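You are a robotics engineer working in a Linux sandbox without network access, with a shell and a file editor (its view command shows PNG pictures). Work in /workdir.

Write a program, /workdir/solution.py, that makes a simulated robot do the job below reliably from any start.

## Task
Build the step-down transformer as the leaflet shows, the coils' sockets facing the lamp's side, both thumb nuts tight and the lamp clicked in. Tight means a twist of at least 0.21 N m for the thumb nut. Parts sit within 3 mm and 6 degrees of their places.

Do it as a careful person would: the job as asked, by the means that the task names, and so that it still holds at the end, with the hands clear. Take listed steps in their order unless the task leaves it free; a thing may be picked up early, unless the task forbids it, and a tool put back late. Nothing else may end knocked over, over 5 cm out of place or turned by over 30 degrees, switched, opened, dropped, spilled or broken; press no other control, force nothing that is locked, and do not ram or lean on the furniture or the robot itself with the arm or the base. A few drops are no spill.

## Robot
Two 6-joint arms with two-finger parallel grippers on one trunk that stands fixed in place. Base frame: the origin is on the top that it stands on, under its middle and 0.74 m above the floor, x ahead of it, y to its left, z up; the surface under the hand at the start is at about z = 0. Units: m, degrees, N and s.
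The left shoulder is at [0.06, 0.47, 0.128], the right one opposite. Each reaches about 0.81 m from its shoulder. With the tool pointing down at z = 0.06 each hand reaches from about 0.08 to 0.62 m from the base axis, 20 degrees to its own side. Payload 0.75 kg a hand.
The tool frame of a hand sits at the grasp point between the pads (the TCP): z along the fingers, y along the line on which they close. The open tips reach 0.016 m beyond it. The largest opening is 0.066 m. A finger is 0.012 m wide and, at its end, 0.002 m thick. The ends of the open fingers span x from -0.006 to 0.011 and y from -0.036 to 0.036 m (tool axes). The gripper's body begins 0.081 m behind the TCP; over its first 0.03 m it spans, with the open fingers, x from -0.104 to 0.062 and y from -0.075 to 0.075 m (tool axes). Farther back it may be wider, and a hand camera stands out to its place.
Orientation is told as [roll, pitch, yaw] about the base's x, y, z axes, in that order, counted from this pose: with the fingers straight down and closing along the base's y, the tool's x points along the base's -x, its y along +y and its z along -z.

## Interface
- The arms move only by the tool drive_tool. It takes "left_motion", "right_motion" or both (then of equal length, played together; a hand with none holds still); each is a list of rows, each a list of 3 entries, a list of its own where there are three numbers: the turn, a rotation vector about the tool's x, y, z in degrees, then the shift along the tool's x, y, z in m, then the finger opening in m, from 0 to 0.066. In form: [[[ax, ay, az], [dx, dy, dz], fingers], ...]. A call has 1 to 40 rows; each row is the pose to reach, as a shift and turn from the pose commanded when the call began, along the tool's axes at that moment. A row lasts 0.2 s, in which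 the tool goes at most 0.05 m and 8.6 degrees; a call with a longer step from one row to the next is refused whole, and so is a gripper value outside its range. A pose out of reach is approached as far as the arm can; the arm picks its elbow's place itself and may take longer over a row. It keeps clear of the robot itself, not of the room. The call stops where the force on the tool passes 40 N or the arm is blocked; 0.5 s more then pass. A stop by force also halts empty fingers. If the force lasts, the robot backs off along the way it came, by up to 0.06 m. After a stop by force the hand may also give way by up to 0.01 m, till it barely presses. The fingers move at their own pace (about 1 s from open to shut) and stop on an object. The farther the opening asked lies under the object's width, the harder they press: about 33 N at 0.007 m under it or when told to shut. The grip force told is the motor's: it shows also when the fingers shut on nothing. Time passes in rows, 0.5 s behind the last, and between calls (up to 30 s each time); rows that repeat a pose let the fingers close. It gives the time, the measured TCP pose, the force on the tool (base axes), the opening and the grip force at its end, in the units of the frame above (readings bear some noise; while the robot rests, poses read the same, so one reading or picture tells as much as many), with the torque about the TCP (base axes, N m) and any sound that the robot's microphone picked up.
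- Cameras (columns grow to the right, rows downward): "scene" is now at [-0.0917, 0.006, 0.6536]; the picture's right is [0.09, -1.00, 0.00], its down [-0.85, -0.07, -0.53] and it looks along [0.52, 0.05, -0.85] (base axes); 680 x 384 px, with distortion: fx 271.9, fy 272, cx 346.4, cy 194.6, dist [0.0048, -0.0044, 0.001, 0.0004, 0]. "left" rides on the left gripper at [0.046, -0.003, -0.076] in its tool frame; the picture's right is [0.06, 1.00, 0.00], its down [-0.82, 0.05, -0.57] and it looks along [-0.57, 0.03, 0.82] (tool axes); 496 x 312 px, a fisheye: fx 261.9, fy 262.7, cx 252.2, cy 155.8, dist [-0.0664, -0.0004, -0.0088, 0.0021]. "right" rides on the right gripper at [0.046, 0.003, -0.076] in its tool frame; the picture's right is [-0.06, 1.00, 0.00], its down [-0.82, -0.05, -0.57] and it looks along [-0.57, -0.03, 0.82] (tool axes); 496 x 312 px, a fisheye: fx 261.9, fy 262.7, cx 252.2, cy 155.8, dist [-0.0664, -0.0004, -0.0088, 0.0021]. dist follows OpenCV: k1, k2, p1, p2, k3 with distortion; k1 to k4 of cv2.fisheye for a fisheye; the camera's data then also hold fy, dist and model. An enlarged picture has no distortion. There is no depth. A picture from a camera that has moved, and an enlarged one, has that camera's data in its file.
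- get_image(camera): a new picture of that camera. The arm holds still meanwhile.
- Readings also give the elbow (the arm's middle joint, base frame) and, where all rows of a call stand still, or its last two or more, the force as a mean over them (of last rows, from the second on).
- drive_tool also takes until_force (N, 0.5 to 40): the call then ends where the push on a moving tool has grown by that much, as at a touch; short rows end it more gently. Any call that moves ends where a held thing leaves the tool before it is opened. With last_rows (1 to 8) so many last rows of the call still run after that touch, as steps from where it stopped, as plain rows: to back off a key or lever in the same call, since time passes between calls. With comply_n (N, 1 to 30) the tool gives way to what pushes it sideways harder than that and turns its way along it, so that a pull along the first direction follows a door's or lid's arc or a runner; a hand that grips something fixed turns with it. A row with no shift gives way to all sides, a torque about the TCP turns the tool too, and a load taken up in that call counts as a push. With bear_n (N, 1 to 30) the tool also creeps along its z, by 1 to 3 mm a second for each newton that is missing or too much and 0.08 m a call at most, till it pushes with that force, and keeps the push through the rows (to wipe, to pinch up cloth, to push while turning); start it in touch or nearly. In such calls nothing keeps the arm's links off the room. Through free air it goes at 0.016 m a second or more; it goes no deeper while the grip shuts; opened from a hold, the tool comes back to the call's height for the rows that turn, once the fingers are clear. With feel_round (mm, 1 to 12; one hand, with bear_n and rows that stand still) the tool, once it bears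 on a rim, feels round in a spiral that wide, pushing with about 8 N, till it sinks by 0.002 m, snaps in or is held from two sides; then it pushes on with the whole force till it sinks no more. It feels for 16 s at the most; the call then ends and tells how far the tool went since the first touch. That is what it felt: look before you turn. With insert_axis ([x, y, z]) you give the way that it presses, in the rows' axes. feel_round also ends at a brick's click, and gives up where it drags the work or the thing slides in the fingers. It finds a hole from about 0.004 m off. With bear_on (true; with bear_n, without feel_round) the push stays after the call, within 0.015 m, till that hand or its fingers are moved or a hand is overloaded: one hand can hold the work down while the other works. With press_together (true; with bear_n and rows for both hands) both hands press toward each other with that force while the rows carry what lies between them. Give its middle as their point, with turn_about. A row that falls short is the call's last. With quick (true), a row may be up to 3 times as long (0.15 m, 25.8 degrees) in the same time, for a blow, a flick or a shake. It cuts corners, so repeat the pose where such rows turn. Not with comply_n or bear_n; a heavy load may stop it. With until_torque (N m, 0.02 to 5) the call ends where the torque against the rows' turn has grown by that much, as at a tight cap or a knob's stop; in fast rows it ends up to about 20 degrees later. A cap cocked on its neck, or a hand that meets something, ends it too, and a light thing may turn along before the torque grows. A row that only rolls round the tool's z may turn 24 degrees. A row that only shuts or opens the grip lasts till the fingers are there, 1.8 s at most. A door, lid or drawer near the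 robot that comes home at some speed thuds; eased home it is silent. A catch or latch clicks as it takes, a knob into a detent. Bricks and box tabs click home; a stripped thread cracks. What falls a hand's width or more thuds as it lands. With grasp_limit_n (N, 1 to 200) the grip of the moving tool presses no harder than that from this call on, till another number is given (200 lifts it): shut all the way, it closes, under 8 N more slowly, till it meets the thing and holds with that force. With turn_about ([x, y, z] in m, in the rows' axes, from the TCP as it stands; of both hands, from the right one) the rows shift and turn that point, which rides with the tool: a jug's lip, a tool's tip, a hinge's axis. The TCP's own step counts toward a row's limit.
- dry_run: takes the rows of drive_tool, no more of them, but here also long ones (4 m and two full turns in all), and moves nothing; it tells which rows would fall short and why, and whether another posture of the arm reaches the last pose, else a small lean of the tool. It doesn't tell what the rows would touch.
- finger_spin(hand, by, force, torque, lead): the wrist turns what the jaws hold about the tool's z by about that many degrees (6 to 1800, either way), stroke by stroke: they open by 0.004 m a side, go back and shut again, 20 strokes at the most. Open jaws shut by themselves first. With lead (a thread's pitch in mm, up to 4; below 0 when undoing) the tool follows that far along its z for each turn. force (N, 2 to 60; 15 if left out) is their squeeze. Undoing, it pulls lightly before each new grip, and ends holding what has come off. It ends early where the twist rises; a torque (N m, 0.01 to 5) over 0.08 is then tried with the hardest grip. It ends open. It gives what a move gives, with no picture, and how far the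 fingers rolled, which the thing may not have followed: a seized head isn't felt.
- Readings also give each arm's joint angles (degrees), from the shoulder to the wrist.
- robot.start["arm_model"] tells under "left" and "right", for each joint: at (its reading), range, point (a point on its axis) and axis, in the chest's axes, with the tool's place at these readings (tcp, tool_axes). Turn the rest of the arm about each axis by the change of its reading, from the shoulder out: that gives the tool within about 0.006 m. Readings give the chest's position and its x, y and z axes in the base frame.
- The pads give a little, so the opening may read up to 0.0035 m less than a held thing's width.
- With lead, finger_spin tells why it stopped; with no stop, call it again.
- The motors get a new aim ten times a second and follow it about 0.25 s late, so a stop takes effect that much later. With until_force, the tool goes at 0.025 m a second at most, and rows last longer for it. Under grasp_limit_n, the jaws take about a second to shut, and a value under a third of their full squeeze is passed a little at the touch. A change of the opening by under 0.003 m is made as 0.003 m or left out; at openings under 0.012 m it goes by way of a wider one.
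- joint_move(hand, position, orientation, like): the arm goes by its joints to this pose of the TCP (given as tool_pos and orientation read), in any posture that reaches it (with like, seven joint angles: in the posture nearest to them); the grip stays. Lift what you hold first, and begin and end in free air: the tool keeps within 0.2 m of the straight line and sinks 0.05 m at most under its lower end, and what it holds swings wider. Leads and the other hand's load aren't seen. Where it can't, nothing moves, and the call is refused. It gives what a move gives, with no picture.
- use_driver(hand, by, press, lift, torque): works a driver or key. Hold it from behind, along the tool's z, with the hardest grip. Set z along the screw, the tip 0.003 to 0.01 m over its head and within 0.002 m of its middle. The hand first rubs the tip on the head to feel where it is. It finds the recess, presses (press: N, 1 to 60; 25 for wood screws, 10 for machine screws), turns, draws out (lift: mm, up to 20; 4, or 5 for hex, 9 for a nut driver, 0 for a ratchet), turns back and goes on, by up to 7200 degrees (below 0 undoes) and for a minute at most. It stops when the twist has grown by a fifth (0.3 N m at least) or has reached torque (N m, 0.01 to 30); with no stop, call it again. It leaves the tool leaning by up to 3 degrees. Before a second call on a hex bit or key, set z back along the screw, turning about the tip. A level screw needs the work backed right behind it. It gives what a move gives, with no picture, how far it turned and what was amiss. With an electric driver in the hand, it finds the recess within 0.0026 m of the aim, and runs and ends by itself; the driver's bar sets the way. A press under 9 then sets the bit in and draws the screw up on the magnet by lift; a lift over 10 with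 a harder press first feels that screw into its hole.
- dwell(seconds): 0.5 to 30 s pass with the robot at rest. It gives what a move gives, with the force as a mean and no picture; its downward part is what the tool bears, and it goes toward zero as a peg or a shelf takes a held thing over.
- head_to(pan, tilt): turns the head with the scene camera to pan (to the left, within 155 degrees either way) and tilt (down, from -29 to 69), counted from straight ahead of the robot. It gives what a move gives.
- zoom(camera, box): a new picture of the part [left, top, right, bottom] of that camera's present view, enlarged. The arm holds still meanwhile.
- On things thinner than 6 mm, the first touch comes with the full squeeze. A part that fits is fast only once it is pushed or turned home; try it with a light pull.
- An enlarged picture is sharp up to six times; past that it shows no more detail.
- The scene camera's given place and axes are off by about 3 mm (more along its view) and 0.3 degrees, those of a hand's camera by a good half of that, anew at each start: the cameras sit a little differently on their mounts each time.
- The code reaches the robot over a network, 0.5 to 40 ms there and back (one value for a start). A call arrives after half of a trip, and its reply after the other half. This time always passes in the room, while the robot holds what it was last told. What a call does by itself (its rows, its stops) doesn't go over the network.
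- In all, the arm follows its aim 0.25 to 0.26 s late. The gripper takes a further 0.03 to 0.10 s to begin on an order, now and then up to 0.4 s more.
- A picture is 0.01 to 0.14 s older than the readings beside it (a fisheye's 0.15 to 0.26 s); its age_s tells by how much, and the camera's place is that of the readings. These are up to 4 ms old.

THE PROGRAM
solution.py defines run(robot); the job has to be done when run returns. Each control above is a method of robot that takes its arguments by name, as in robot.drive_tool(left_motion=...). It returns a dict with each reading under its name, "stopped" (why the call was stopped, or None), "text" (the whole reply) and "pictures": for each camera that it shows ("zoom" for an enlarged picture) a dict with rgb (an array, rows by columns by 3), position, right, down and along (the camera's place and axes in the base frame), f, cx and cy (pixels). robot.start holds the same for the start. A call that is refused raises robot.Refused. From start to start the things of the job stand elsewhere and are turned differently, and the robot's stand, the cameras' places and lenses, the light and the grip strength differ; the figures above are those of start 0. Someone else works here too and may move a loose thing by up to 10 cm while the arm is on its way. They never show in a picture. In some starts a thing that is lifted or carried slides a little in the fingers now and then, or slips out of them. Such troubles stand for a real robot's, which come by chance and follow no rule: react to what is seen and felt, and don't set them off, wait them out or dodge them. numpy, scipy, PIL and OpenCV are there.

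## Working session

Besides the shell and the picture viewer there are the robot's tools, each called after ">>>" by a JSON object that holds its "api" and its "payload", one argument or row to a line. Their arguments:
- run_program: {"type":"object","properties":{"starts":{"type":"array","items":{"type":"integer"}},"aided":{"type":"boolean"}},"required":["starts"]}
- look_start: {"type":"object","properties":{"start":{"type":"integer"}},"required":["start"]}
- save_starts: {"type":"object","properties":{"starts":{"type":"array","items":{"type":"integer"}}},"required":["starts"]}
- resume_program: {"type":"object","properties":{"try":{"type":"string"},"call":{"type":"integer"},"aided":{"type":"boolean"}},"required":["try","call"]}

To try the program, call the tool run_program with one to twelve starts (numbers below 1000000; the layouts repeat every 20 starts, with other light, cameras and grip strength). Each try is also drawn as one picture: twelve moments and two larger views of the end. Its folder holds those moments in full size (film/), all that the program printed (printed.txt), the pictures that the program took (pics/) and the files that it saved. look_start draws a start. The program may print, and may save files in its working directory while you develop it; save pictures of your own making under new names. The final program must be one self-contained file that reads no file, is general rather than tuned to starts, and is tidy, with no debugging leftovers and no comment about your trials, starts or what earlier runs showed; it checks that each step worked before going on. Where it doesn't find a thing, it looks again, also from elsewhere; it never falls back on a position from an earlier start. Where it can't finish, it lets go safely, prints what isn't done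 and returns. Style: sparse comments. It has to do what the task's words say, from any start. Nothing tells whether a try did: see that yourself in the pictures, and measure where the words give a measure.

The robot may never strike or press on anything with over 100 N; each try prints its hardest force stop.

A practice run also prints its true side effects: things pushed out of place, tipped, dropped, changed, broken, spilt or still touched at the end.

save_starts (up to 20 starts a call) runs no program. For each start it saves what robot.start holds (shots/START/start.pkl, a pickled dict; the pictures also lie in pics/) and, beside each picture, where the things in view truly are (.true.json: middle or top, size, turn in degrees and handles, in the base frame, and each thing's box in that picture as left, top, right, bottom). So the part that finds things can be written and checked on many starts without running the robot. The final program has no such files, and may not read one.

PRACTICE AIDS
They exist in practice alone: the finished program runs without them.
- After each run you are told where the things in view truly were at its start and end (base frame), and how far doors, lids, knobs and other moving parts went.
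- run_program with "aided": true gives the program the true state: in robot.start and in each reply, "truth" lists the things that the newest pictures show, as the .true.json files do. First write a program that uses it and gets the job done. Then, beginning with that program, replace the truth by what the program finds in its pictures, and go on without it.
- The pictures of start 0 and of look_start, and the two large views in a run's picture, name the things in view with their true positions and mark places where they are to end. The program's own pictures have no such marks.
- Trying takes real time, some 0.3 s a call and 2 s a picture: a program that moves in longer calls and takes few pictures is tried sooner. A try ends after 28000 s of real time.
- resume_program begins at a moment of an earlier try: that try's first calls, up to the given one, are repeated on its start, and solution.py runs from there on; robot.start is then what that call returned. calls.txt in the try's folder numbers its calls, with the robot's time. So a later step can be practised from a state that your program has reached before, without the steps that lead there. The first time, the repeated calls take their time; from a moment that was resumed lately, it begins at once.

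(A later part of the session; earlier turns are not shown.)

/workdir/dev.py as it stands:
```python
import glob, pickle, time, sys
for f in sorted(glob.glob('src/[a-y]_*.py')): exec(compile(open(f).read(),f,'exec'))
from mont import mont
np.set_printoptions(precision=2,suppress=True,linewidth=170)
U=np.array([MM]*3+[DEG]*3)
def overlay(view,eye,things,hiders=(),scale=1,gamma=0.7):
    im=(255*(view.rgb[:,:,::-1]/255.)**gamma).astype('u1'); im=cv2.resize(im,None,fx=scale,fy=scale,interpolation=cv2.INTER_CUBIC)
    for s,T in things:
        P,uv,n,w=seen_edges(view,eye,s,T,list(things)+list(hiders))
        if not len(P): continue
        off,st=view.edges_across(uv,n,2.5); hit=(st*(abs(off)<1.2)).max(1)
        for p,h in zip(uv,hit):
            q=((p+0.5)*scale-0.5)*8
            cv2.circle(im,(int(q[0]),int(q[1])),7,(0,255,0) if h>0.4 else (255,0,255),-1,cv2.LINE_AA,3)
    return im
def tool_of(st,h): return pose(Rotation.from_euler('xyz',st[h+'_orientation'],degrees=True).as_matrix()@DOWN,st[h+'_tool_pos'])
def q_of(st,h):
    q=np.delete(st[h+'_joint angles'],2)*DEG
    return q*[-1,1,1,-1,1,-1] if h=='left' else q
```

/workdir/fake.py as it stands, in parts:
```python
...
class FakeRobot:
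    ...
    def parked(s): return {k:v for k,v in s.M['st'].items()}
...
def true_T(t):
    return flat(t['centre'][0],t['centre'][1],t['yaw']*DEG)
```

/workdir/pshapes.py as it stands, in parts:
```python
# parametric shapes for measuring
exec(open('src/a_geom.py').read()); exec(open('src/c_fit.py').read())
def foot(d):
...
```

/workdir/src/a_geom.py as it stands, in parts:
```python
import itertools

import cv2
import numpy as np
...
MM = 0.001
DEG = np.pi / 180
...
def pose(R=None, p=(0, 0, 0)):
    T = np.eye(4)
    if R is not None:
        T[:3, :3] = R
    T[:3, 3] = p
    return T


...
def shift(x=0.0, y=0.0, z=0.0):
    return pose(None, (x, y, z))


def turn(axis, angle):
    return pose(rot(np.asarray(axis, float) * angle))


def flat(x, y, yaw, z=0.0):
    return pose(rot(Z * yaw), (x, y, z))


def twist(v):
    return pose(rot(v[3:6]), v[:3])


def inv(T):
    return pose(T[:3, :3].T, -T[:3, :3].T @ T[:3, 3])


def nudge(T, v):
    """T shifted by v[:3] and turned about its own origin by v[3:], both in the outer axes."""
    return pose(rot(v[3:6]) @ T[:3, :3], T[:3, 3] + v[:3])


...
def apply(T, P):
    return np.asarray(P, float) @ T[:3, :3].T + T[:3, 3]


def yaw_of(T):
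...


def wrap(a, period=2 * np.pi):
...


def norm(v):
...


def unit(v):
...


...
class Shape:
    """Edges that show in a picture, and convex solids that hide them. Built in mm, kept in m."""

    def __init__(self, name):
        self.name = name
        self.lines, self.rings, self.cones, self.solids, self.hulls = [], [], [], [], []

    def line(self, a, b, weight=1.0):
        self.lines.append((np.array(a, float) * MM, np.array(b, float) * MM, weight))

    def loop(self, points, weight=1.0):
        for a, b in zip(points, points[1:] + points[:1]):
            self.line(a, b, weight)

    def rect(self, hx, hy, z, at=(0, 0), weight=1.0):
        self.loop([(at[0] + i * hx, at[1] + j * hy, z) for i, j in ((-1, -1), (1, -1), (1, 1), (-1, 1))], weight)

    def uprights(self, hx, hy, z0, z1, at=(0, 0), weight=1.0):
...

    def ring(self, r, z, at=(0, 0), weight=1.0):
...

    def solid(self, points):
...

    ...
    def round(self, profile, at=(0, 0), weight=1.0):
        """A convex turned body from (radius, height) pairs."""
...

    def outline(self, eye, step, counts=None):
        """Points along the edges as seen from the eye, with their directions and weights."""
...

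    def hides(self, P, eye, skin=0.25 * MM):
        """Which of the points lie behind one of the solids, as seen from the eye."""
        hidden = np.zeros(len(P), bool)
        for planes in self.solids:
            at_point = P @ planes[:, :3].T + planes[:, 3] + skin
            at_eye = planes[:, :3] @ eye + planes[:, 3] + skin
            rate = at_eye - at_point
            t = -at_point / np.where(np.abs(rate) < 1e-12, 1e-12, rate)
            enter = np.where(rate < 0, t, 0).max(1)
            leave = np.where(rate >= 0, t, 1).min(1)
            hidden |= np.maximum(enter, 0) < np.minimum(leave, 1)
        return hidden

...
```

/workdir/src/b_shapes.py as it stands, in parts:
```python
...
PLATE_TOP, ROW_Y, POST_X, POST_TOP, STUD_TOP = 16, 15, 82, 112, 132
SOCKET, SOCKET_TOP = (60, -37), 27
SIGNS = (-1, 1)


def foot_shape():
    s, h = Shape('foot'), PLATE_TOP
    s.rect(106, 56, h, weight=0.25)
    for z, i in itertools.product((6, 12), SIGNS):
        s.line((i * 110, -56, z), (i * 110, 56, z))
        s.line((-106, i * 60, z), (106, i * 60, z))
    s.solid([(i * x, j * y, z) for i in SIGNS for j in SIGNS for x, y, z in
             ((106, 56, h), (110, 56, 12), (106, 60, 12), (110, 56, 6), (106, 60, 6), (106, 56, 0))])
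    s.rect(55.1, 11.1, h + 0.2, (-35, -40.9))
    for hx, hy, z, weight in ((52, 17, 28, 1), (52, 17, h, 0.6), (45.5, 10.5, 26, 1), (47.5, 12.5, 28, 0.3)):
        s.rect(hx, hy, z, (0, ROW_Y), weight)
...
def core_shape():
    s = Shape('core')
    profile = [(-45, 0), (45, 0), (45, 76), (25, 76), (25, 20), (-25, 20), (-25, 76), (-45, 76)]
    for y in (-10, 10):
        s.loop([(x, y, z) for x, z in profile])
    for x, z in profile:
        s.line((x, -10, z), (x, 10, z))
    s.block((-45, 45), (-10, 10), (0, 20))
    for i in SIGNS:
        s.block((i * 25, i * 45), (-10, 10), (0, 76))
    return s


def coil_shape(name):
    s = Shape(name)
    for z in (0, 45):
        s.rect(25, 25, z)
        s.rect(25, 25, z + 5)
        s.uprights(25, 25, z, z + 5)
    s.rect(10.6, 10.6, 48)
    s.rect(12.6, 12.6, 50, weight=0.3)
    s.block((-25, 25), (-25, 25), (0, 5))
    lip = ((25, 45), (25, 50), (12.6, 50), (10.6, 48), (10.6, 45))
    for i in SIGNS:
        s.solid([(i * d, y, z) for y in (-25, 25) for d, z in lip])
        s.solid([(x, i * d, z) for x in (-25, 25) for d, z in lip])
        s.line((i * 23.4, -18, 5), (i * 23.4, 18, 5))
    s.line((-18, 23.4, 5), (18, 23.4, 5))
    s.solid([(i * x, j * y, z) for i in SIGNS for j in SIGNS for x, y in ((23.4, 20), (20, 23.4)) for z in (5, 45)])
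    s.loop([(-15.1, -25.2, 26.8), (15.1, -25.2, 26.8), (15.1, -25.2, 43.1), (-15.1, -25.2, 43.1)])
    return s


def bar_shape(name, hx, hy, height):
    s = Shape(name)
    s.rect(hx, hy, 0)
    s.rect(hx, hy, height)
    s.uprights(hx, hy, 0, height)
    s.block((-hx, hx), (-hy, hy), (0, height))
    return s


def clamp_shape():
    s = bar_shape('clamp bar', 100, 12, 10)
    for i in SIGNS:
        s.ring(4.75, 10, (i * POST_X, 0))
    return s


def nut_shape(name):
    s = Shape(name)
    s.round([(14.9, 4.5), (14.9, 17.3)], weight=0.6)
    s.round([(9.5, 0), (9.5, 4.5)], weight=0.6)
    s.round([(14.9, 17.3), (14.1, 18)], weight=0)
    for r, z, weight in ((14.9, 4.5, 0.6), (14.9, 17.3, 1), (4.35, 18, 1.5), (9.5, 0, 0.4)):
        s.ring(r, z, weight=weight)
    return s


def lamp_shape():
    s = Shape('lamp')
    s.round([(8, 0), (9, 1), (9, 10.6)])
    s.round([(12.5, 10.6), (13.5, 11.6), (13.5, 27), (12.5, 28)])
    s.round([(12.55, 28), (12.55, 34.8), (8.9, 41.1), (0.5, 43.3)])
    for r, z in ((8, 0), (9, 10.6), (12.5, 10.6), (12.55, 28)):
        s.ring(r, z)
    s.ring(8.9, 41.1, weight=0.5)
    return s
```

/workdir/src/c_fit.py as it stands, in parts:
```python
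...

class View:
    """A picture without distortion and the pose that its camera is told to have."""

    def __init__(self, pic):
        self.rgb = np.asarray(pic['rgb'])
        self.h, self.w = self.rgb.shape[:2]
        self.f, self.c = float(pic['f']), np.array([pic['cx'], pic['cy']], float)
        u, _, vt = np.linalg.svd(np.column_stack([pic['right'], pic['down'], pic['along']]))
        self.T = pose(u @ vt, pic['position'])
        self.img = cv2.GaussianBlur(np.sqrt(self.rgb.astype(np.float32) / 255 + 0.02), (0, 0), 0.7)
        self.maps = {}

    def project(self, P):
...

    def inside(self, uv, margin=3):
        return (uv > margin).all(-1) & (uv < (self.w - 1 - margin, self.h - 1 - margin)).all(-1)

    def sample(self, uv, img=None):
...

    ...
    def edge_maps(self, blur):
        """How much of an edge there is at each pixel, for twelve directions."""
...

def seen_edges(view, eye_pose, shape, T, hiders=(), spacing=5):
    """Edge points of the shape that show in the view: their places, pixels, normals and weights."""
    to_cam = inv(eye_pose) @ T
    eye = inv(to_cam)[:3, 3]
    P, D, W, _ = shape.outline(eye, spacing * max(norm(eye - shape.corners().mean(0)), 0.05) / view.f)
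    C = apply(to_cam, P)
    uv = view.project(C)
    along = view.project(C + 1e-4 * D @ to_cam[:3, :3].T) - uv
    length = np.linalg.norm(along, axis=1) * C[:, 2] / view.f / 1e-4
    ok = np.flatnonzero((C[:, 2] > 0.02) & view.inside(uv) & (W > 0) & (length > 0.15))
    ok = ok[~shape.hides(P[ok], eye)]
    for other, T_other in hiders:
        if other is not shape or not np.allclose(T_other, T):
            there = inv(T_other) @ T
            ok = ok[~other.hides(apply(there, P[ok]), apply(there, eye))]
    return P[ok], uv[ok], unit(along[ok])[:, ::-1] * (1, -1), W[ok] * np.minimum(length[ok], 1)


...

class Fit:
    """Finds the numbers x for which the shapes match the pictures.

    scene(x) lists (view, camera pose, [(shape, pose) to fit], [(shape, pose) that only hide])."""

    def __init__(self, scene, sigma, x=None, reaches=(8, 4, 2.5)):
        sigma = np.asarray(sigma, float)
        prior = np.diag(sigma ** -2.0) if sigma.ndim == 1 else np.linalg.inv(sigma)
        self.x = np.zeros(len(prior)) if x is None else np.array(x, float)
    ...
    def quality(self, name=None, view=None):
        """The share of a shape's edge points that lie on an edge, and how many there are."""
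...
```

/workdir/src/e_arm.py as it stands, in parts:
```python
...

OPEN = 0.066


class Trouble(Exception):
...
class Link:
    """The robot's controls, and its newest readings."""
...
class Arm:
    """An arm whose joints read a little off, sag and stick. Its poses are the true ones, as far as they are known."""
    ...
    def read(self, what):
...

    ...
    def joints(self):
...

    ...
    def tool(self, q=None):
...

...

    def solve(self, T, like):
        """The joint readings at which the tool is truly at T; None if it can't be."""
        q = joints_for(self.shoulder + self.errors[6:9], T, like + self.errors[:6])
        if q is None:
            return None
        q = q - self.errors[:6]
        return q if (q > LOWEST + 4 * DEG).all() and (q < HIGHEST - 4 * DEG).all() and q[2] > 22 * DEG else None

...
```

View /workdir/tmp/a.png

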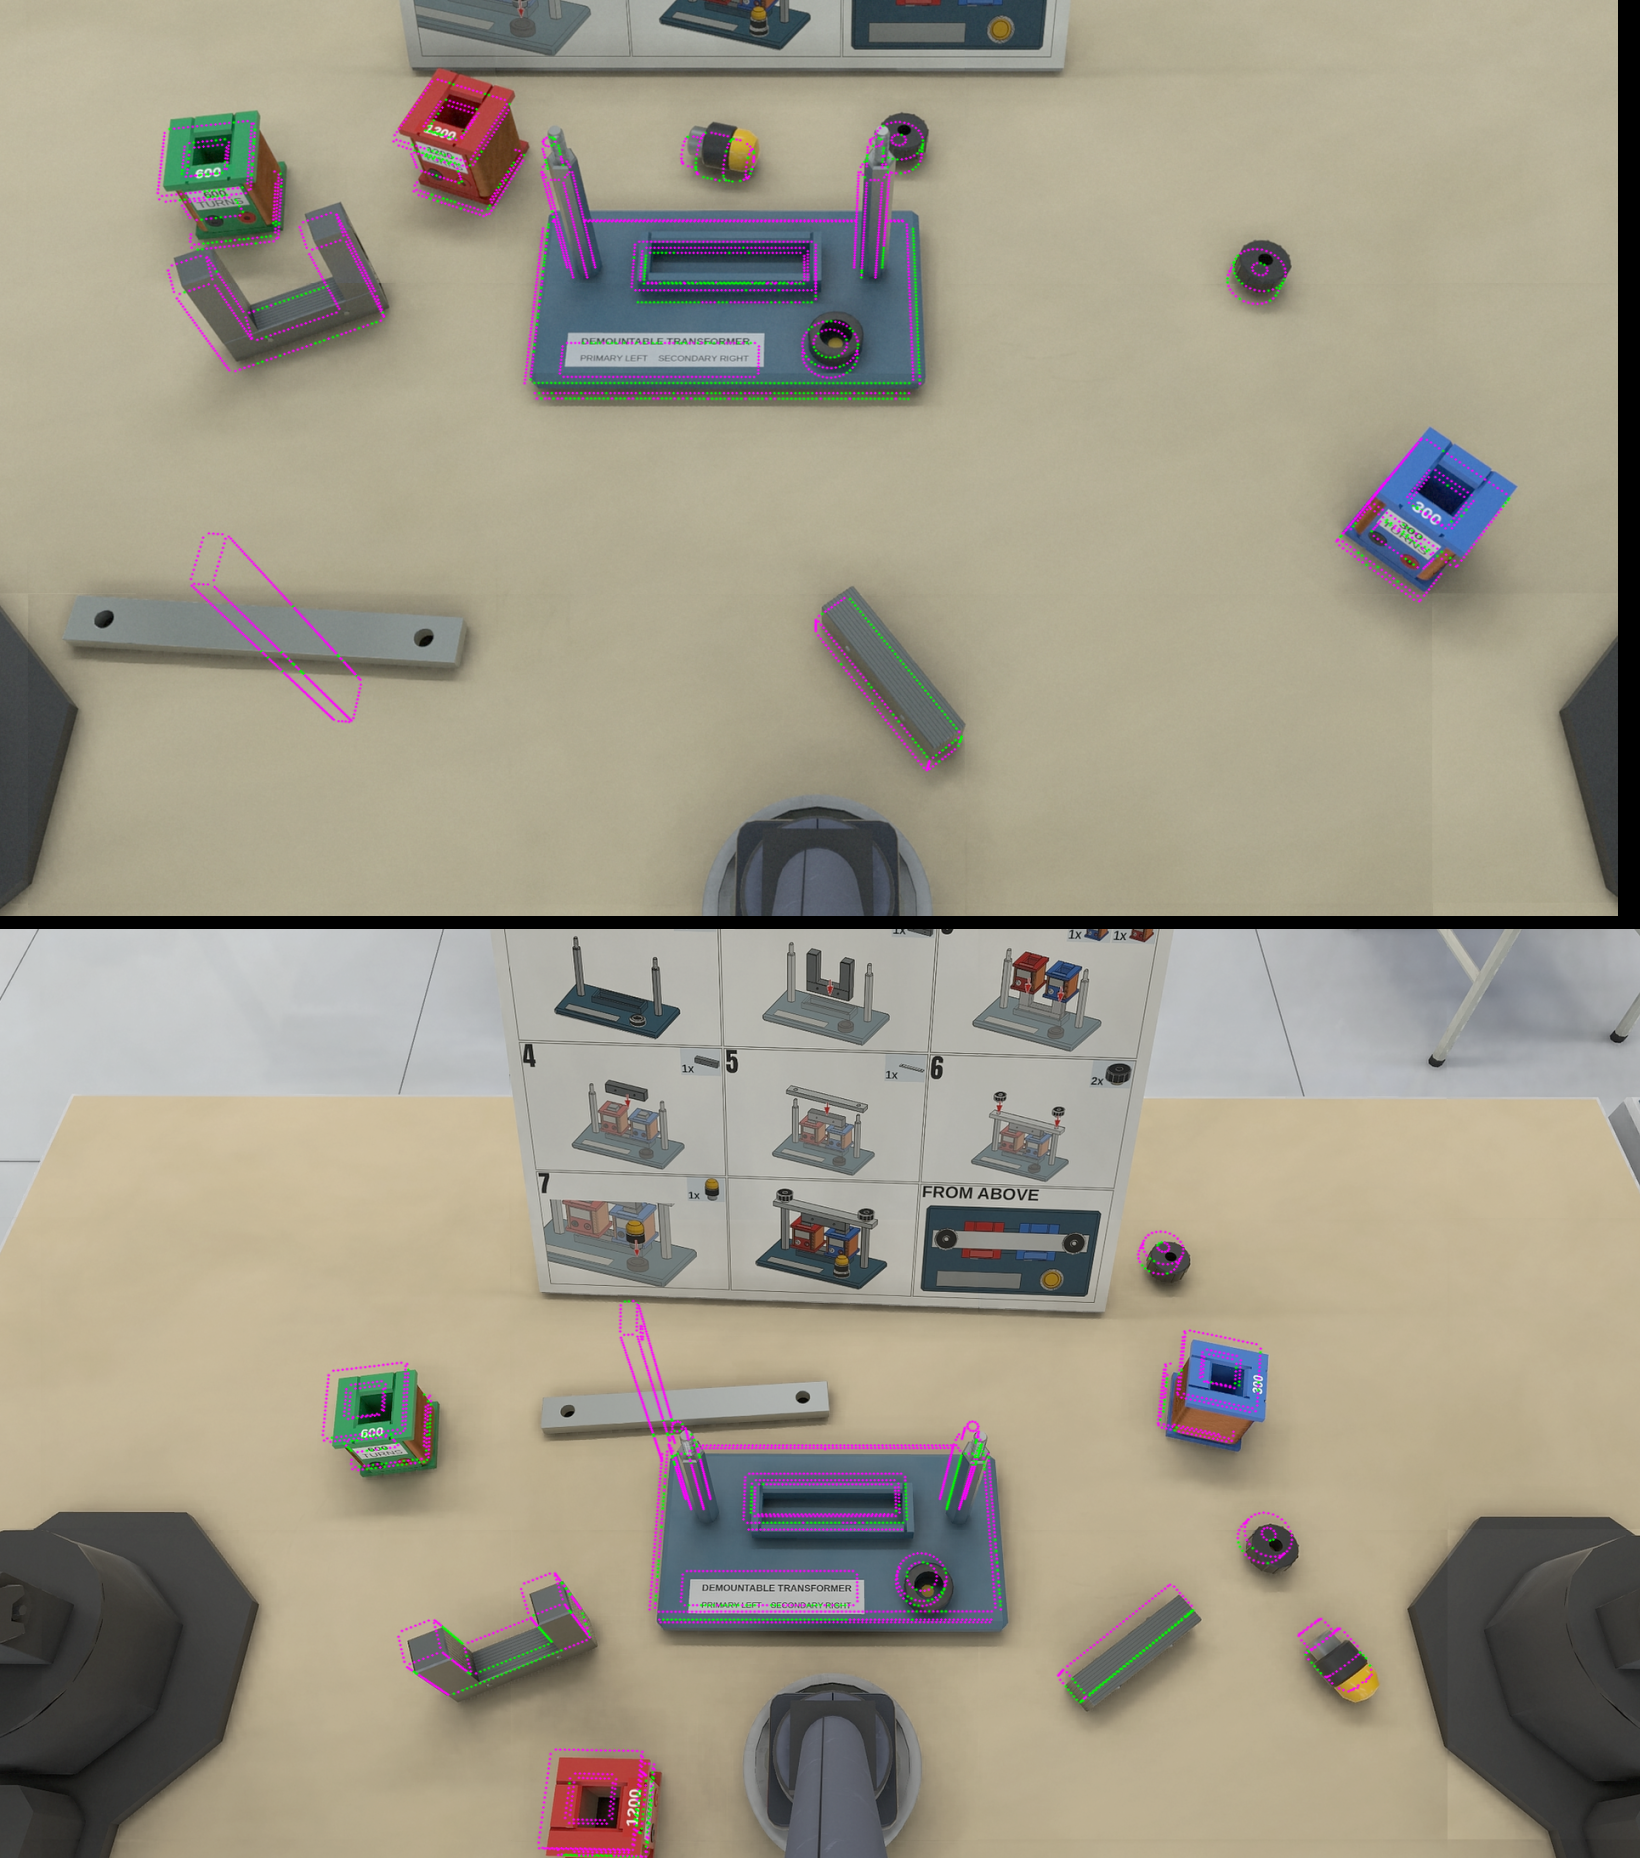

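```bash
cd /workdir && python3 - <<'E'
import re
s=open('src/a_geom.py').read()
s=s.replace("import itertools\n","import itertools\nfrom functools import cached_property\n")
s=s.replace('''    """Edges that show in a picture, and convex solids that hide them. Built in mm, kept in m."""

    def __init__(self, name):
        self.name = name
''','''    """Edges that show in a picture, and convex solids that hide them. Built in mm, kept in m.

    paint(x, y, z) names the colour of a spot, and pad is the room to be kept round the shape."""

    def __init__(self, name, paint=None, spacing=5, pad=0):
        self.name, self.paint, self.spacing, self.pad = name, paint, spacing * MM, pad * MM
''')
a=s.index("    def hides(self"); 
s=s[:a]+'''    @cached_property
    def corners(self):
        return np.vstack(self.hulls)

    @cached_property
    def bounds(self):
        return self.corners.min(0), self.corners.max(0)

    @cached_property
    def centre(self):
        return sum(self.bounds) / 2

    @cached_property
    def radius(self):
        return np.linalg.norm(self.corners - self.centre, axis=1).max()

    @cached_property
    def skin(self):
        """Points spread over the surface."""
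        rims, faces = [], []
        for points in self.hulls:
            for a, b, c in points[ConvexHull(points).simplices]:
                n = int(max(norm(a - b), norm(b - c), norm(c - a)) / self.spacing * 1.5) + 1
                i, j = (m.ravel() for m in np.mgrid[:n + 1, :n + 1])
                P = a + np.outer(i / n, b - a) + np.outer(j / n, c - a)
                rims.append(P[(i + j <= n) & (i * j * (n - i - j) == 0)])
                faces.append(P[(i + j < n) & (i * j > 0)])
        P = np.vstack([self.corners] + rims + faces)
        P = P[np.unique(np.floor(P / self.spacing + 0.37).astype(int), axis=0, return_index=True)[1]]
        return P[self.distance(P) > -0.3 * MM]

    @cached_property
    def spots(self):
        """Surface points whose colour is known, and those colours."""
        P = self.skin[np.random.default_rng(0).permutation(len(self.skin))]
        paints = np.array([self.paint(*p / MM) or '' for p in P])
        return P[paints != ''][:400], paints[paints != ''][:400]

    def distance(self, P):
        """A lower bound of each point's distance from the solids; below 0 inside."""
        return np.min([(P @ s[:, :3].T + s[:, 3]).max(1) for s in self.solids], axis=0)

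    def hides(self, P, eye, skin=0.25 * MM):
        """Which of the points lie behind one of the solids, as seen from the eye."""
        hidden = np.zeros(len(P), bool)
        ray, to_centre = P - eye, self.centre - eye
        t = np.clip(ray @ to_centre / (ray * ray).sum(1), 0, 1)
        near = np.flatnonzero(np.linalg.norm(t[:, None] * ray - to_centre, axis=1) < self.radius)
        for planes in self.solids if len(near) else ():
            at_point = P[near] @ planes[:, :3].T + planes[:, 3] + skin
            at_eye = planes[:, :3] @ eye + planes[:, 3] + skin
            rate = at_eye - at_point
            t = -at_point / np.where(np.abs(rate) < 1e-12, 1e-12, rate)
            enter = np.where(rate < 0, t, 0).max(1)
            leave = np.where(rate >= 0, t, 1).min(1)
            hidden[near] |= np.maximum(enter, 0) < np.minimum(leave, 1)
        return hidden


def room(moving, still, enough=0.03):
    """The least gap between two lists of (shape, pose), told up to 'enough'."""
    least = enough
    for shape, T in moving:
        centre = apply(T, shape.centre)
        for other, S in still:
            pad, (low, high) = shape.pad + other.pad, other.bounds
            c = (centre - S[:3, 3]) @ S[:3, :3]
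            if norm(c - np.clip(c, low, high)) - shape.radius - pad < least:
                P = apply(inv(S) @ T, shape.skin)
                P = P[((P > low - least - pad) & (P < high + least + pad)).all(1)]
                if len(P):
                    least = min(least, other.distance(P).min() - pad)
    return least
'''
open('src/a_geom.py','w').write(s)

s=open('src/b_shapes.py').read()
s=s.replace("""    s, h = Shape('foot'), PLATE_TOP
""","""    def paint(x, y, z):
        if abs(x + 35) < 58 and abs(y + 41) < 14:
            return 'pale' if abs(x + 35) < 52 and abs(y + 41) < 8 else None
        return 'teal' if z < 29 and np.hypot(x - SOCKET[0], y - SOCKET[1]) > 18 else None

    s, h = Shape('foot', paint), PLATE_TOP
""")
s=s.replace("s = Shape('core')","s = Shape('core', lambda x, y, z: 'steel')")
a=s.index("def coil_shape"); b=s.index("def bar_shape")
s=s[:a]+'''def coil_shape(colour):
    s = Shape(colour + ' coil', lambda x, y, z: colour if abs(z - 25) > 19 else 'copper' if y > -20 else None)
    for z, i in itertools.product((0, 50), SIGNS):
        down = 1 if z else -1
        lip = [(d, z - down * depth) for d, depth in ((25, 5), (25, 0), (12.6, 0), (10.6, 2), (10.6, 5))]
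        s.solid([(i * d, y, h) for y in (-25, 25) for d, h in lip])
        s.solid([(x, i * d, h) for x in (-25, 25) for d, h in lip])
        s.line((i * 23.4, -18, z - down * 5), (i * 23.4, 18, z - down * 5))
    for z, down in ((0, -1), (50, 1)):
        s.rect(25, 25, z)
        s.rect(25, 25, z - down * 5)
        s.uprights(25, 25, z, z - down * 5)
        s.rect(10.6, 10.6, z - down * 2)
        s.rect(12.6, 12.6, z, weight=0.3)
        s.line((-18, 23.4, z - down * 5), (18, 23.4, z - down * 5))
    s.solid([(i * x, j * y, z) for i in SIGNS for j in SIGNS for x, y in ((23.4, 20), (20, 23.4)) for z in (5, 45)])
    s.loop([(-15.1, -25.2, 26.8), (15.1, -25.2, 26.8), (15.1, -25.2, 43.1), (-15.1, -25.2, 43.1)])
    return s


'''+s[b:]
s=s.replace("""def bar_shape(name, hx, hy, height):
    s = Shape(name)""","""def bar_shape(name, hx, hy, height, colour):
    s = Shape(name, lambda x, y, z: colour)""")
s=s.replace("bar_shape('clamp bar', 100, 12, 10)\n    for i in SIGNS:\n        s.ring(4.75, 10, (i * POST_X, 0))","bar_shape('clamp bar', 100, 12, 10, 'alloy')\n    for i, z in itertools.product(SIGNS, (0, 10)):\n        s.ring(4.75, z, (i * POST_X, 0))")
s=s.replace("""def nut_shape(name):
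    s = Shape(name)""","""def nut_shape(name):
    s = Shape(name, lambda x, y, z: 'black', spacing=3)""")
s=s.replace("(4.35, 18, 1.5), (9.5, 0, 0.4))","(4.35, 18, 1.5), (4.35, 0, 1.5), (9.5, 0, 0.4))")
s=s.replace("s = Shape('lamp')","s = Shape('lamp', lambda x, y, z: 'yellow' if z > 29 else 'black' if 11 < z < 27 else None, spacing=3)")
s+='''

def leaflet_shape():
    """An A3 board that leans back on a stand; its origin is under the middle of its lower edge."""
    s = Shape('leaflet', lambda x, y, z: 'pale' if y < 0.5 * z + 2 else None, spacing=15, pad=6)
    up = np.array([0, np.sin(LEAFLET_LEAN), np.cos(LEAFLET_LEAN)])
    corners = [X * x + up * h + Z * 3 for x, h in ((-210, 0), (210, 0), (210, 297), (-210, 297))]
    s.loop([tuple(c) for c in corners])
    s.solid(corners + [(x, 190, 0) for x in (-210, 210)] + [(x, 2, 0) for x in (-210, 210)])
    return s


def trunk_shapes():
    """The mast and the two shoulders, with their poses."""
    mast = Shape('mast', spacing=12, pad=4)
    mast.round([(54, 0), (54, 25), (48, 60)], weight=0)
    mast.solid([(x + 26 * np.cos(a), 26 * np.sin(a), z) for x, z in ((0, 30), (-135, 600)) for a in np.arange(8) * np.pi / 4])
    base = Shape('shoulder', spacing=12, pad=3)
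    plate = ((108, 44), (45, 108), (-40, 108), (-85, 64), (-170, 64))
    base.solid([(x, i * y, z) for x, y in plate for i in SIGNS for z in (0, 20)])
    base.round([(76, 20), (72, 90), (55, 150)], weight=0)
    base.block((-175, -50), (-52, 52), (0, 80))
    return [(mast, np.eye(4))] + [(base, shift(0.06, i * 0.47)) for i in SIGNS]


def finger_shape():
    """Its origin is on the pad's face at the TCP, and its y points outward."""
    s = Shape('finger', spacing=4)
    s.solid([(x, y, 16) for x in (-6, 7) for y in (0, 2.5)] + [(x, 0, z) for x in (-19, 20) for z in (-42, -60)]
            + [(x, y, z) for x in (-12, 21) for y, z in ((23, -45), (25, -60))])
    s.block((-22, 22), (0, 27), (-81, -58))
    return s


def mirrored(shape):
    s = Shape(shape.name, spacing=shape.spacing / MM)
    for points in shape.hulls:
        s.solid(points * (1, -1, 1) / MM)
    return s


def link_shapes():
    """The arm's pieces, by the frame that carries them."""
    boxes = {6: [((-24, 24), (-75, 75), (-108, -80)), ((-106, -58), (-22, 22), (-135, -81)),
                 ((-60, -20), (-14, 14), (-128, -104)), ((24, 62), (-11, 11), (-100, -74)),
                 ((-24, 24), (-26, 26), (-165, -105))],
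             4: [((-22, 22), (-32, 32), (-20, 40))],
             3: [((-24, 24), (-38, 38), (-105, 20))],
             2: [((-22, 22), (-30, 30), (-25, 200))],
             1: [((-22, 22), (-32, 32), (40, 300)), ((-22, 85), (-32, 32), (275, 325))]}
    shapes = {}
    for frame, blocks in boxes.items():
        shapes[frame] = Shape('arm', spacing=9 if frame == 6 else 14, pad=3 if frame == 6 else 6)
        for block in blocks:
            shapes[frame].block(*block)
    return shapes
'''
s=s.replace("SIGNS = (-1, 1)\n","LEAFLET_LEAN = 27 * DEG\nSIGNS = (-1, 1)\n")
open('src/b_shapes.py','w').write(s)

s=open('src/c_fit.py').read()
s=s.replace("shape.corners().mean(0)","shape.centre")
s=s.replace('''class View:
    """A picture without distortion and the pose that its camera is told to have."""
''','''# Colours as boxes in (lightness, red over blue, green over both), each as a logarithm over the table's colour.
PAINTS = {'red': ((-2.2, 0.2), (0.4, 3), (-3, -0.2)), 'blue': ((-2.2, 0.2), (-3, -0.98), (-1, 0.15)),
          'green': ((-2.2, 0.2), (-3, -0.1), (0.28, 3)), 'yellow': ((-1.3, 0.6), (0.45, 3), (0.1, 3)),
          'copper': ((-1.8, 0.1), (0.35, 3), (-0.3, 0.15)), 'teal': ((-1.7, -0.2), (-1.08, -0.5), (-0.15, 0.15)),
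          'black': ((-4, -0.8), (-0.52, 0.1), (-0.17, 0.1)), 'steel': ((-1.2, -0.25), (-0.52, -0.04), (-0.13, 0.08)),
          'alloy': ((-0.75, 0.3), (-0.48, -0.1), (-0.13, 0.08)), 'pale': ((-0.4, 1), (-0.52, -0.13), (-0.15, 0.1)),
          'table': ((-0.6, 0.5), (-0.11, 0.15), (-0.08, 0.08))}


class View:
    """A picture without distortion, with the pose that its camera is told to have (T) and truly has (eye)."""
''')
s=s.replace("self.T = pose(u @ vt, pic['position'])","self.T = self.eye = pose(u @ vt, pic['position'])")
s=s.replace("        self.maps = {}\n","        self.maps, self.hiders, self.table = {}, [], None\n")
s=s.replace('''    def inside(self''','''    def pixel(self, P):
        return self.project(apply(inv(self.eye), P))

    def ground(self, uv, z=0.0):
        """Where the rays through these pixels meet the level z; NaN where they don't."""
        uv = np.asarray(uv, float)
        rays = np.concatenate([(uv - self.c) / self.f, np.ones(uv.shape[:-1] + (1,))], -1) @ self.eye[:3, :3].T
        return self.eye[:3, 3] + rays * (z - self.eye[2, 3]) / np.where(rays[..., 2:] < -0.1, rays[..., 2:], np.nan)

    def cover(self, things):
        """The pixels that these (shape, pose) fill."""
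        mask, near = np.zeros((self.h, self.w), np.uint8), 0.015
        for shape, T in things:
            to_cam = inv(self.eye) @ T
            for points in shape.hulls:
                C = apply(to_cam, points)
                a, b = C[C[:, 2] > near], C[C[:, 2] <= near]
                if len(a):
                    cut = a[:, None] + (b - a[:, None]) * ((a[:, 2:] - near) / (a[:, 2:] - b[:, 2]))[..., None]
                    uv = np.clip(self.project(np.vstack([a, cut.reshape(-1, 3)])), -30000, 30000)
                    cv2.fillConvexPoly(mask, cv2.convexHull(np.round(uv).astype(np.int32)), 1)
        return mask

    @cached_property
    def tones(self):
        r, g, b = np.log(cv2.GaussianBlur(self.rgb.astype(np.float32), (0, 0), 1.0) + 12).transpose(2, 0, 1)
        return np.dstack([(r + g + b) / 3, r - b, g - (r + b) / 2])

    def ink(self, paint):
        """How well each pixel goes with the paint."""
        if paint not in self.maps:
            low, high = np.array(PAINTS[paint], np.float32).T
            tones = self.tones - self.table
            inside = np.minimum(tones - low, high - tones) / np.array([0.2, 0.08, 0.06], np.float32)
            self.maps[paint] = np.clip(inside.min(2) + 0.5, 0, 1)
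        return self.maps[paint]

    def inside(self''')
a=s.index("def seen_edges"); b=s.index("class Fit")
s=s[:a]+'''def unhidden(P, eye, shape, T, hiders):
    """The indices of those of the shape's points that the eye, given in the shape's frame, can see."""
    ok = np.flatnonzero(~shape.hides(P, eye))
    for other, T_other in hiders:
        if other is not shape and len(ok):
            there = inv(T_other) @ T
            ok = ok[~other.hides(apply(there, P[ok]), apply(there, eye))]
    return ok


def seen_edges(view, eye_pose, shape, T, hiders=(), spacing=5):
    """Edge points of the shape that show in the view: their places, pixels, normals and weights."""
    to_cam = inv(eye_pose) @ T
    eye = inv(to_cam)[:3, 3]
    P, D, W, _ = shape.outline(eye, spacing * max(norm(eye - shape.centre), 0.05) / view.f)
    C = apply(to_cam, P)
    uv = view.project(C)
    along = view.project(C + 1e-4 * D @ to_cam[:3, :3].T) - uv
    length = np.linalg.norm(along, axis=1) * C[:, 2] / view.f / 1e-4
    ok = np.flatnonzero((C[:, 2] > 0.02) & view.inside(uv) & (W > 0) & (length > 0.15))
    ok = ok[unhidden(P[ok], eye, shape, T, hiders)]
    return P[ok], uv[ok], unit(along[ok])[:, ::-1] * (1, -1), W[ok] * np.minimum(length[ok], 1)


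def seen_spots(view, eye_pose, shape, T, hiders=()):
    """The pixels of the shape's painted spots that show in the view, and their paints."""
    to_cam = inv(eye_pose) @ T
    P, paints = shape.spots
    C = apply(to_cam, P)
    ok = np.flatnonzero((C[:, 2] > 0.02) & view.inside(view.project(C)))
    ok = ok[unhidden(P[ok], inv(to_cam)[:3, 3], shape, T, hiders)]
    return view.project(C[ok]), paints[ok]


def paint_match(view, shape, T, hiders=()):
    uv, paints = seen_spots(view, view.eye, shape, T, hiders)
    return float(np.mean([view.ink(p)[v, u] for (u, v), p in zip(np.round(uv).astype(int), paints)] or [0]))


def slide(view, eye, things, hiders, reach, blur=4, painted=0.5):
    """Shifts the things' edges and paints over the picture; gives the best score, their middle pixel and its shift."""
    step = max(1, blur // 2)
    r = int(np.ceil(reach / step)) * step

    def window(key, uv):
        if (key, r) not in view.maps:
            view.maps[key, r] = np.pad(view.ink(key) if key in PAINTS else view.edge_maps(key[0])[key[1]], r)
        u, v = uv
        return view.maps[key, r][v:v + 2 * r + 1:step, u:u + 2 * r + 1:step]

    hiders = list(things) + list(hiders)
    found = [seen_edges(view, eye, shape, T, hiders, spacing=8) for shape, T in things]
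    uv, normal, weight = (np.concatenate([f[i] for f in found]) for i in (1, 2, 3))
    if len(uv) < 5:
        return 0.0, view.c, np.zeros(2)
    bins = np.round(np.arctan2(normal[:, 1], normal[:, 0]) / (np.pi / 12)).astype(int) % 12
    weight = (weight / (weight.sum() + 3)).astype(np.float32)
    score = sum(w * window((blur, b), p) for b, p, w in zip(bins, np.round(uv).astype(int), weight))
    for shape, T in things if painted else ():
        spots, paints = seen_spots(view, eye, shape, T, hiders)
        inks = sum(window(paint, p) for p, paint in zip(np.round(spots).astype(int), paints))
        score = score + painted * inks / (len(spots) + 3) / len(things)
    row, column = np.unravel_index(score.argmax(), score.shape)
    return float(score[row, column]), uv.mean(0), np.array([column, row]) * step - r


'''+s[b:]
open('src/c_fit.py','w').write(s)

s=open('src/e_arm.py').read()
s=s.replace('''OPEN = 0.066
''','''OPEN = 0.066
FINGERS, PIECES = {1: finger_shape(), -1: mirrored(finger_shape())}, link_shapes()
''')
s=s.replace('''    def solve(self''','''    def fingers(self, tool, gap):
        return [(FINGERS[i], tool @ shift(y=i * gap / 2)) for i in SIGNS]

    def body(self, q=None, gap=None):
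        """The arm's (shape, pose), the fingers first."""
        frames = self.frames(self.joints() if q is None else q)
        gap = self.read('finger_gap') if gap is None else gap
        return self.fingers(frames[-1], gap) + [(shape, frames[i]) for i, shape in PIECES.items()]

    def solve(self''')
open('src/e_arm.py','w').write(s)
E
cat > src/f_things.py <<'E'


# ---------------------------------------------------------------- the things of the job

class Thing:
    """A shape, the ways in which it can rest on the table (the usual one first), and what is known of its pose."""

    def __init__(self, shape, paint, rests):
        self.shape, self.name, self.paint = shape, shape.name, paint
        self.rests = [(self.resting(R), span * DEG) for R, span in rests]
        self.T, self.built, self.fallen = None, False, False

    def resting(self, R, at=(0, 0)):
        """The pose with this turn in which the thing's middle lies over 'at' on the table."""
        centre = R[:3, :3] @ self.shape.centre
        return pose(R[:3, :3], (at[0] - centre[0], at[1] - centre[1], -(self.shape.corners @ R[2, :3]).min()))

    def middle(self, T=None):
        return apply(self.T if T is None else T, self.shape.centre)


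UP, ON_FACE, ON_END, OVER = np.eye(4), turn(X, 90 * DEG), turn(Y, 90 * DEG), turn(X, 180 * DEG)


def the_things():
    """Each rest comes with the yaw after which the outline repeats."""
    coil_rests = [(UP, 90), (ON_END, 180)]
    things = [Thing(foot_shape(), 'teal', [(UP, 360)]), Thing(leaflet_shape(), 'pale', [(UP, 360)])]
    things += [Thing(coil_shape(colour), colour, coil_rests) for colour in ('green', 'red', 'blue')]
    things += [Thing(lamp_shape(), 'yellow', [(ON_END, 360), (UP, 0)]),
               Thing(clamp_shape(), 'alloy', [(UP, 180), (ON_FACE, 180)]),
               Thing(core_shape(), 'steel', [(UP, 180), (ON_FACE, 360), (ON_END, 360), (OVER, 180)]),
               Thing(bar_shape('yoke', 45, 10, 20, 'steel'), 'steel', [(UP, 180)])]
    things += [Thing(nut_shape(f'{n} thumb nut'), 'black', [(UP, 0), (OVER, 0), (ON_END, 360)]) for n in ('first', 'second')]
    return {thing.name: thing for thing in things}
E
cat > src/g_eyes.py <<'E'


# ---------------------------------------------------------------- looking

ON_TABLE = np.array([0.01, 0.01, 1e-5, 1e-5, 1e-5, 0.2])
SCENE_ERROR = np.array([3 * MM, 3 * MM, 6 * MM, 0.3 * DEG, 0.3 * DEG, 0.3 * DEG])
COIL_TURNS = [shift(z=0.025) @ turn(Z, a * 90 * DEG) @ R @ shift(z=-0.025) for R in (UP, OVER) for a in range(4)]
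COIL_NUMBER = np.array([(x, y, 50.1) for x in range(-8, 9, 2) for y in (-21, -19, -17, -15)]) * MM
COIL_LABEL = np.array([(x, -25.3, z) for x in range(-12, 13, 3) for z in (29, 33, 37, 41)]) * MM


class World:
    """What the robot knows of the table, and its ways to find out."""

    def __init__(self, robot):
        self.link = Link(robot)
        self.arms = [Arm(self.link, side) for side in ('left', 'right')]
        self.lenses = dict(robot.start['pictures'])
        self.things, self.trunk = the_things(), trunk_shapes()
        self.foot = self.things['foot']
        self.scene_error, self.tables = np.zeros(6), {}

    def placed(self, but=()):
        """The (shape, pose) of the trunk and of all things that stand somewhere."""
        held = [arm.part for arm in self.arms]
        return self.trunk + [(t.shape, t.T) for t in self.things.values()
                             if t.T is not None and t not in but and t not in held]

    def hiders(self, but=()):
        found = self.placed(but)
        for arm in self.arms:
            found += arm.body()
            if arm.part and arm.part not in but:
                found.append((arm.part.shape, arm.tool() @ arm.grip))
        return found

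    def on_table(self, P, margin=0.0):
        if self.foot.T is None:
            return (np.abs(P[..., 0] - 0.28) < 0.3) & (np.abs(P[..., 1]) < 0.4)
        return (np.abs(apply(inv(self.foot.T), P)[..., :2]) < (0.63 - margin, 0.395 - margin)).all(-1)

    def turn_head(self, pan, tilt):
        self.link('head_to', pan=pan, tilt=tilt)
        self.link('dwell', seconds=0.5)
        self.lenses['scene'] = self.link('get_image', camera='scene')['pictures']['scene']

    def look(self, arm=None, points=None, margin=0.0):
        """An enlarged view of these points, or of everything, by the arm's camera or else the head's."""
        camera = arm.side if arm else 'scene'
        lens = self.lenses[camera]
        size = np.array(lens['rgb'].shape[1::-1])
        eye = arm.camera(arm.joints()) if arm else View(lens).T @ twist(self.scene_error)
        low, high = np.zeros(2), size
        if points is not None:
            C = apply(inv(eye), np.reshape(points, (-1, 3)))
            out = np.maximum(np.linalg.norm(C[:, :2], axis=1, keepdims=True), 1e-6)
            angle = np.minimum(np.arctan2(out, C[:, 2:]), 1.2)
            bent = angle * (1 + lens['dist'][0] * angle ** 2) if arm else np.tan(angle)
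            uv = (lens['cx'], lens['cy']) + lens['f'] * bent * C[:, :2] / out
            spare = lens['f'] * margin / np.linalg.norm(C, axis=1, keepdims=True)
            low, high = np.clip((uv - spare).min(0), 0, size), np.clip((uv + spare).max(0), 0, size)
            half = np.maximum((high - low) / 2, 42 if arm else 33)
            middle = np.clip((low + high) / 2, half, size - half)
            low, high = middle - half, middle + half
        if arm:
            low, high = np.maximum(low, (60, 0)), np.minimum(high, size - (60, 0))
            low = np.minimum(low, high - 84)
        view = View(self.link('zoom', camera=camera, box=np.r_[low, high].astype(float).tolist())['pictures']['zoom'])
        view.eye = eye if arm else view.T @ twist(self.scene_error)
        view.hiders = self.hiders()
        view.table = self.tables[camera] = self.table_colour(view, self.tables.get(camera))
        return view

    def table_colour(self, view, before):
        grid = np.dstack(np.meshgrid(np.arange(view.w), np.arange(view.h)))[::4, ::4]
        bare = self.on_table(view.ground(grid)) & (cv2.dilate(view.cover(view.hiders), np.ones((15, 15)))[::4, ::4] == 0)
        tones = view.tones[::4, ::4][bare]
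        if before is not None:
            tones = tones[(np.abs(tones - before) < (0.8, 0.1, 0.1)).all(1)]
        if len(tones) < 200:
            return before
        return np.r_[np.percentile(tones[:, 0], 60), np.median(tones[:, 1:], axis=0)].astype(np.float32)

    def seeds(self, view, thing):
        """Places where the picture has unexplained pixels of the thing's colour, the likeliest first."""
        known = view.cover([h for h in view.hiders if h[0] is not thing.shape])
        height = min(thing.middle(thing.rests[0][0])[2], 0.03)
        P = view.ground(np.dstack(np.meshgrid(np.arange(view.w), np.arange(view.h))), height)
        scale = view.f / np.nan_to_num(np.linalg.norm(P - view.eye[:3, 3], axis=2), nan=9)
        spare = 2 * int(np.median(scale) * 0.004 + 1) + 1
        ink = view.ink(thing.paint) * self.on_table(P) * (cv2.dilate(known, np.ones((spare, spare))) == 0)
        mask = cv2.morphologyEx((ink > 0.5).astype(np.uint8), cv2.MORPH_CLOSE, np.ones((3, 3)))
        count, labels = cv2.connectedComponents(cv2.morphologyEx(mask, cv2.MORPH_OPEN, np.ones((2, 2))))
        sizes = np.sort(np.ptp(thing.shape.corners, axis=0))
        usual = {'yellow': 0.25, 'teal': 0.9}.get(thing.paint, 1.1) * sizes[2] * (sizes[0] + sizes[1]) / 2
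        found = []
        for i in range(1, count):
            mine = labels == i
            area = (scale[mine] ** -2.0).sum()
            if area > 0.06 * usual:
                found.append((abs(np.log(area / usual)), P[mine].mean(0)))
        return [p for _, p in sorted(found, key=lambda f: f[0])]

    def slid(self, view, thing, T, reach, blur):
        """The score and the pose after shifting T over the table to where it suits the picture best."""
        middle = thing.middle(T)
        pixels = reach * view.f / norm(middle - view.eye[:3, 3])
        score, uv, by = slide(view, view.eye, [(thing.shape, T)], view.hiders, 8 * np.ceil(pixels / 8), blur)
        step = view.ground(uv + by, middle[2]) - view.ground(uv, middle[2])
        return (score, shift(*step) @ T) if np.isfinite(step).all() else (0.0, T)

    def fitted(self, views, thing, T, sigma=ON_TABLE):
        """The pose near T that suits the views best, and how well edges and colours then agree."""
        def moved(x):
            return shift(*middle) @ twist(x) @ shift(*-middle) @ T

        middle = thing.middle(T)
        fit = Fit(lambda x: [(v, v.eye, [(thing.shape, moved(x))], v.hiders) for v in views], sigma, reaches=(5, 3, 2.5))
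        edges, points = fit.quality()
        paint = max(paint_match(v, thing.shape, moved(fit.x), v.hiders) for v in views)
        return edges * points / (points + 4) * min(1.0, paint / 0.7), moved(fit.x)

    def match(self, view, thing, at, yaws=None, reach=0.03):
        """The best resting pose of the thing near 'at', and its score."""
        pixel = norm(at - view.eye[:3, 3]) / view.f
        others, best = self.placed([thing]), (0.0, None)
        step = min(9 * pixel / thing.shape.radius, 20 * DEG)
        for k, (rest, span) in enumerate(thing.rests):
            if k and best[0] > 0.62 and not thing.fallen:
                break
            tried = np.linspace(0, span, int(span / step) + 1, endpoint=False) if yaws is None else yaws
            rough = [self.slid(view, thing, flat(at[0], at[1], yaw) @ rest, reach, 6) for yaw in tried]
            for _, T in sorted(rough, key=lambda r: -r[0])[:3]:
                middle = thing.middle(T)
                turned = [shift(*middle) @ turn(Z, a * step) @ shift(*-middle) @ T for a in (-0.4, 0, 0.4)]
                T = max((self.slid(view, thing, S, 8 * pixel, 2) for S in turned), key=lambda r: r[0])[1]
                score, T = self.fitted([view], thing, self.faced([view], thing, T))
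                score -= 0.04 * (k > 0) if not thing.fallen else 0
                if score > best[0] and room([(thing.shape, T)], others) > -0.008:
                    best = score, T
        return best

    def faced(self, views, thing, T):
        """Of a coil's poses with the same outline, the one that has its white number and label where white shows."""
        def whiteness(S):
            total = 0.0
            for view, P in itertools.product(views, (COIL_NUMBER, COIL_LABEL)):
                P = P[unhidden(P, apply(inv(S), view.eye[:3, 3]), thing.shape, S, view.hiders)]
                uv = view.pixel(apply(S, P))
                if view.inside(uv).any():
                    least = np.log(view.sample(uv[view.inside(uv)], view.rgb).min(-1) + 12.0) - view.table[0]
                    total += (np.clip(least + 0.55, -0.1, 0.4) if P[0, 2] > 0.05 else np.clip(least + 0.75, -0.1, 0.2)).sum()
            return total

        if not thing.name.endswith('coil'):
            return T
        return max((T @ S for S in COIL_TURNS), key=lambda S: whiteness(S) + 0.3 * (S[2, 2] > 0.9))

    def search(self, thing, wide, arm=None, near=None):
        """Looks closely at each likely place in the wide view. Tells whether the thing was found."""
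        seeds = self.seeds(wide, thing)[:6]
        if near is not None:
            seeds.sort(key=lambda p: norm(p - near) > 0.14)
        best, reach = (0.0, None), 0.015 + 0.35 * thing.shape.radius
        for seed in seeds:
            view = self.look(arm, seed, thing.shape.radius + reach)
            best = max(best, self.match(view, thing, seed, reach=reach), key=lambda b: b[0])
            note('seed', thing.name, seed / MM, best[0])  #D
            if best[0] > 0.62:
                break
        if best[0] > 0.42:
            thing.T = best[1]
        return best[0] > 0.42

    def find_foot(self):
        """Finds the foot, and with it how the head's camera truly sits."""
        foot = self.foot
        for seed in self.seeds(self.look(), foot)[:3]:
            view = self.look(None, seed + 0.02 * Z, 0.12)
            score, T = self.match(view, foot, seed, np.arange(-102, -77, 3) * DEG, 0.035)
            if score < 0.25:
                score, T = self.match(view, foot, seed, reach=0.035)
            if T is not None:
                view = self.look(None, apply(T, foot.shape.corners), 0.01)
                fit = Fit(lambda x: [(view, view.T @ twist(x[:6]), [(foot.shape, nudge(T, x[6:]))], view.hiders)],
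                          np.r_[SCENE_ERROR, ON_TABLE], np.r_[self.scene_error, np.zeros(6)], (5, 4, 3, 2.5))
                note('foot', score, fit.quality(), fit.x / U12)  #D
                if fit.quality()[0] > 0.55:
                    self.scene_error, foot.T = fit.x[:6], nudge(T, fit.x[6:])
                    return True
        return False

    def find_leaflet(self, wide):
        leaflet = self.things['leaflet']
        guesses = [self.foot.T @ flat(x, y, yaw * DEG) for x in (-0.12, 0, 0.12) for y in (0.14, 0.24) for yaw in (-6, 0, 6)]
        T = max((self.slid(wide, leaflet, S, 0.07, 2) for S in guesses), key=lambda r: r[0])[1]
        score, leaflet.T = self.fitted([wide], leaflet, self.slid(wide, leaflet, T, 0.02, 2)[1])
        note('leaflet', score)  #D
E
cat >> dev.py <<'E'
U12=np.r_[U,U]
def note(*a): print('   #',*[('%.2f'%x if isinstance(x,float) else x) for x in a])
E
cat > t_survey.py <<'E'
from fake import *
import dev
NAMES={'horseshoe core':'core','core yoke':'yoke','plug-in lamp':'lamp','transformer foot':'foot'}
def world(i):
    r=FakeRobot(i); w=World(r); w.link.now.update(r.parked()); w.lenses['scene']=r.M['native']; return r,w
if __name__=='__main__':
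  quiet='-v' not in sys.argv
  for i in [int(a) for a in sys.argv[1:] if a!='-v']:
    LOG=[]
    if quiet: dev.note=lambda *a: LOG.append(a)
    t0=time.time(); r,w=world(i); ok=w.find_foot(); wide=w.look(); w.find_leaflet(wide); out=[]
    for th in list(w.things.values())[2:]:
        wide.hiders=w.hiders(); n=r.n; w.search(th,wide); out.append((th,r.n-n,LOG[-1][-1] if LOG else 0))
    tf=[t for t in r.truth if t['name']=='transformer foot']; G=true_T(tf[0])@inv(w.foot.T) if tf else np.eye(4)
    line=f'{i:2d} {time.time()-t0:4.1f}s foot {ok} '
    L=[t for t in r.truth if t['name']=='leaflet']
    if L: g=inv(true_T(L[0]))@G@w.things['leaflet'].T; line+='leaf(%.0f %.0f %.1f)'%(g[0,3]/MM,g[1,3]/MM,yaw_of(g)/DEG)
    for th,n,sc in out:
        if th.T is None: line+=f' | {th.name} MISSING {sc:.2f}'; continue
        T=G@th.T; c=[t for t in r.truth if NAMES.get(t['name'],t['name']) in (th.name,th.name.split(' ',1)[-1])]
        t=min(c,key=lambda t:norm(t['centre']-th.middle(T))); d=norm(t['centre']-th.middle(T))/MM
        y=np.arctan2(T[1,2],T[0,2]) if th.name=='lamp' else yaw_of(T); per=360 if th.name=='lamp' or 'coil' in th.name else 180
        e=0 if 'nut' in th.name else wrap(y/DEG-t['yaw'],per); up=abs(T[2,2]-(th.name!='lamp'))<0.1
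        line+=f" | {th.name[:3]} {sc:.2f}"+(f' x{n}' if n>1 else '')+(f' BAD {d:.0f} {e:.0f} {T[2,2]:.0f}' if d>3 or abs(e)>4 or not up else '')
    print(line,flush=True)
    v=View({**r.M['wide'],'rgb':r.M['big'],'f':r.M['f'],'cx':r.M['c'][0],'cy':r.M['c'][1]}); v.eye=wide.eye
    if not quiet:
        im=overlay(v,v.eye,[(t.shape,t.T) for t in w.things.values() if t.T is not None])
        for h in w.trunk+w.arms[0].body()+w.arms[1].body():
            cv2.drawContours(im,cv2.findContours(v.cover([h]),cv2.RETR_LIST,cv2.CHAIN_APPROX_NONE)[0],-1,(0,200,255),2)
        cv2.imwrite('tmp/a.png',cv2.resize(im,None,fx=0.6,fy=0.6,interpolation=cv2.INTER_AREA))
E
export OMP_NUM_THREADS=1; python3 t_survey.py 6 -v
```

```text
   # foot 0.81 (np.float64(0.8408372866393853), np.float64(1138.6118316508555)) [ 0.07 -0.09 -2.81  0.26 -0.06  0.04  2.77  0.78 -0.   -0.    0.    0.06]
   # leaflet 0.63
   # seed green coil [227.24 304.1   25.  ] 0.87
   # seed red coil [-27.14 127.09  25.  ] 0.83
   # seed blue coil [ 249.12 -277.09   25.  ] 0.81
   # seed lamp [  45.55 -323.56   13.5 ] 0.85
   # seed clamp bar [241.12  96.67   5.  ] 0.91
   # seed core [ 64.57 192.    30.  ] 0.84
   # seed yoke [  65.29 -192.29   10.  ] 0.82
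   # seed first thumb nut [ 132.11 -291.17    9.  ] 0.71
   # seed second thumb nut [ 358.11 -259.23    9.  ] 0.76
 6  5.0s foot True leaf(4 -87 2.2) | gre 0.00 | red 0.00 | blu 0.00 | lam 0.00 | cla 0.00 | cor 0.00 | yok 0.00 | fir 0.00 | sec 0.00
```

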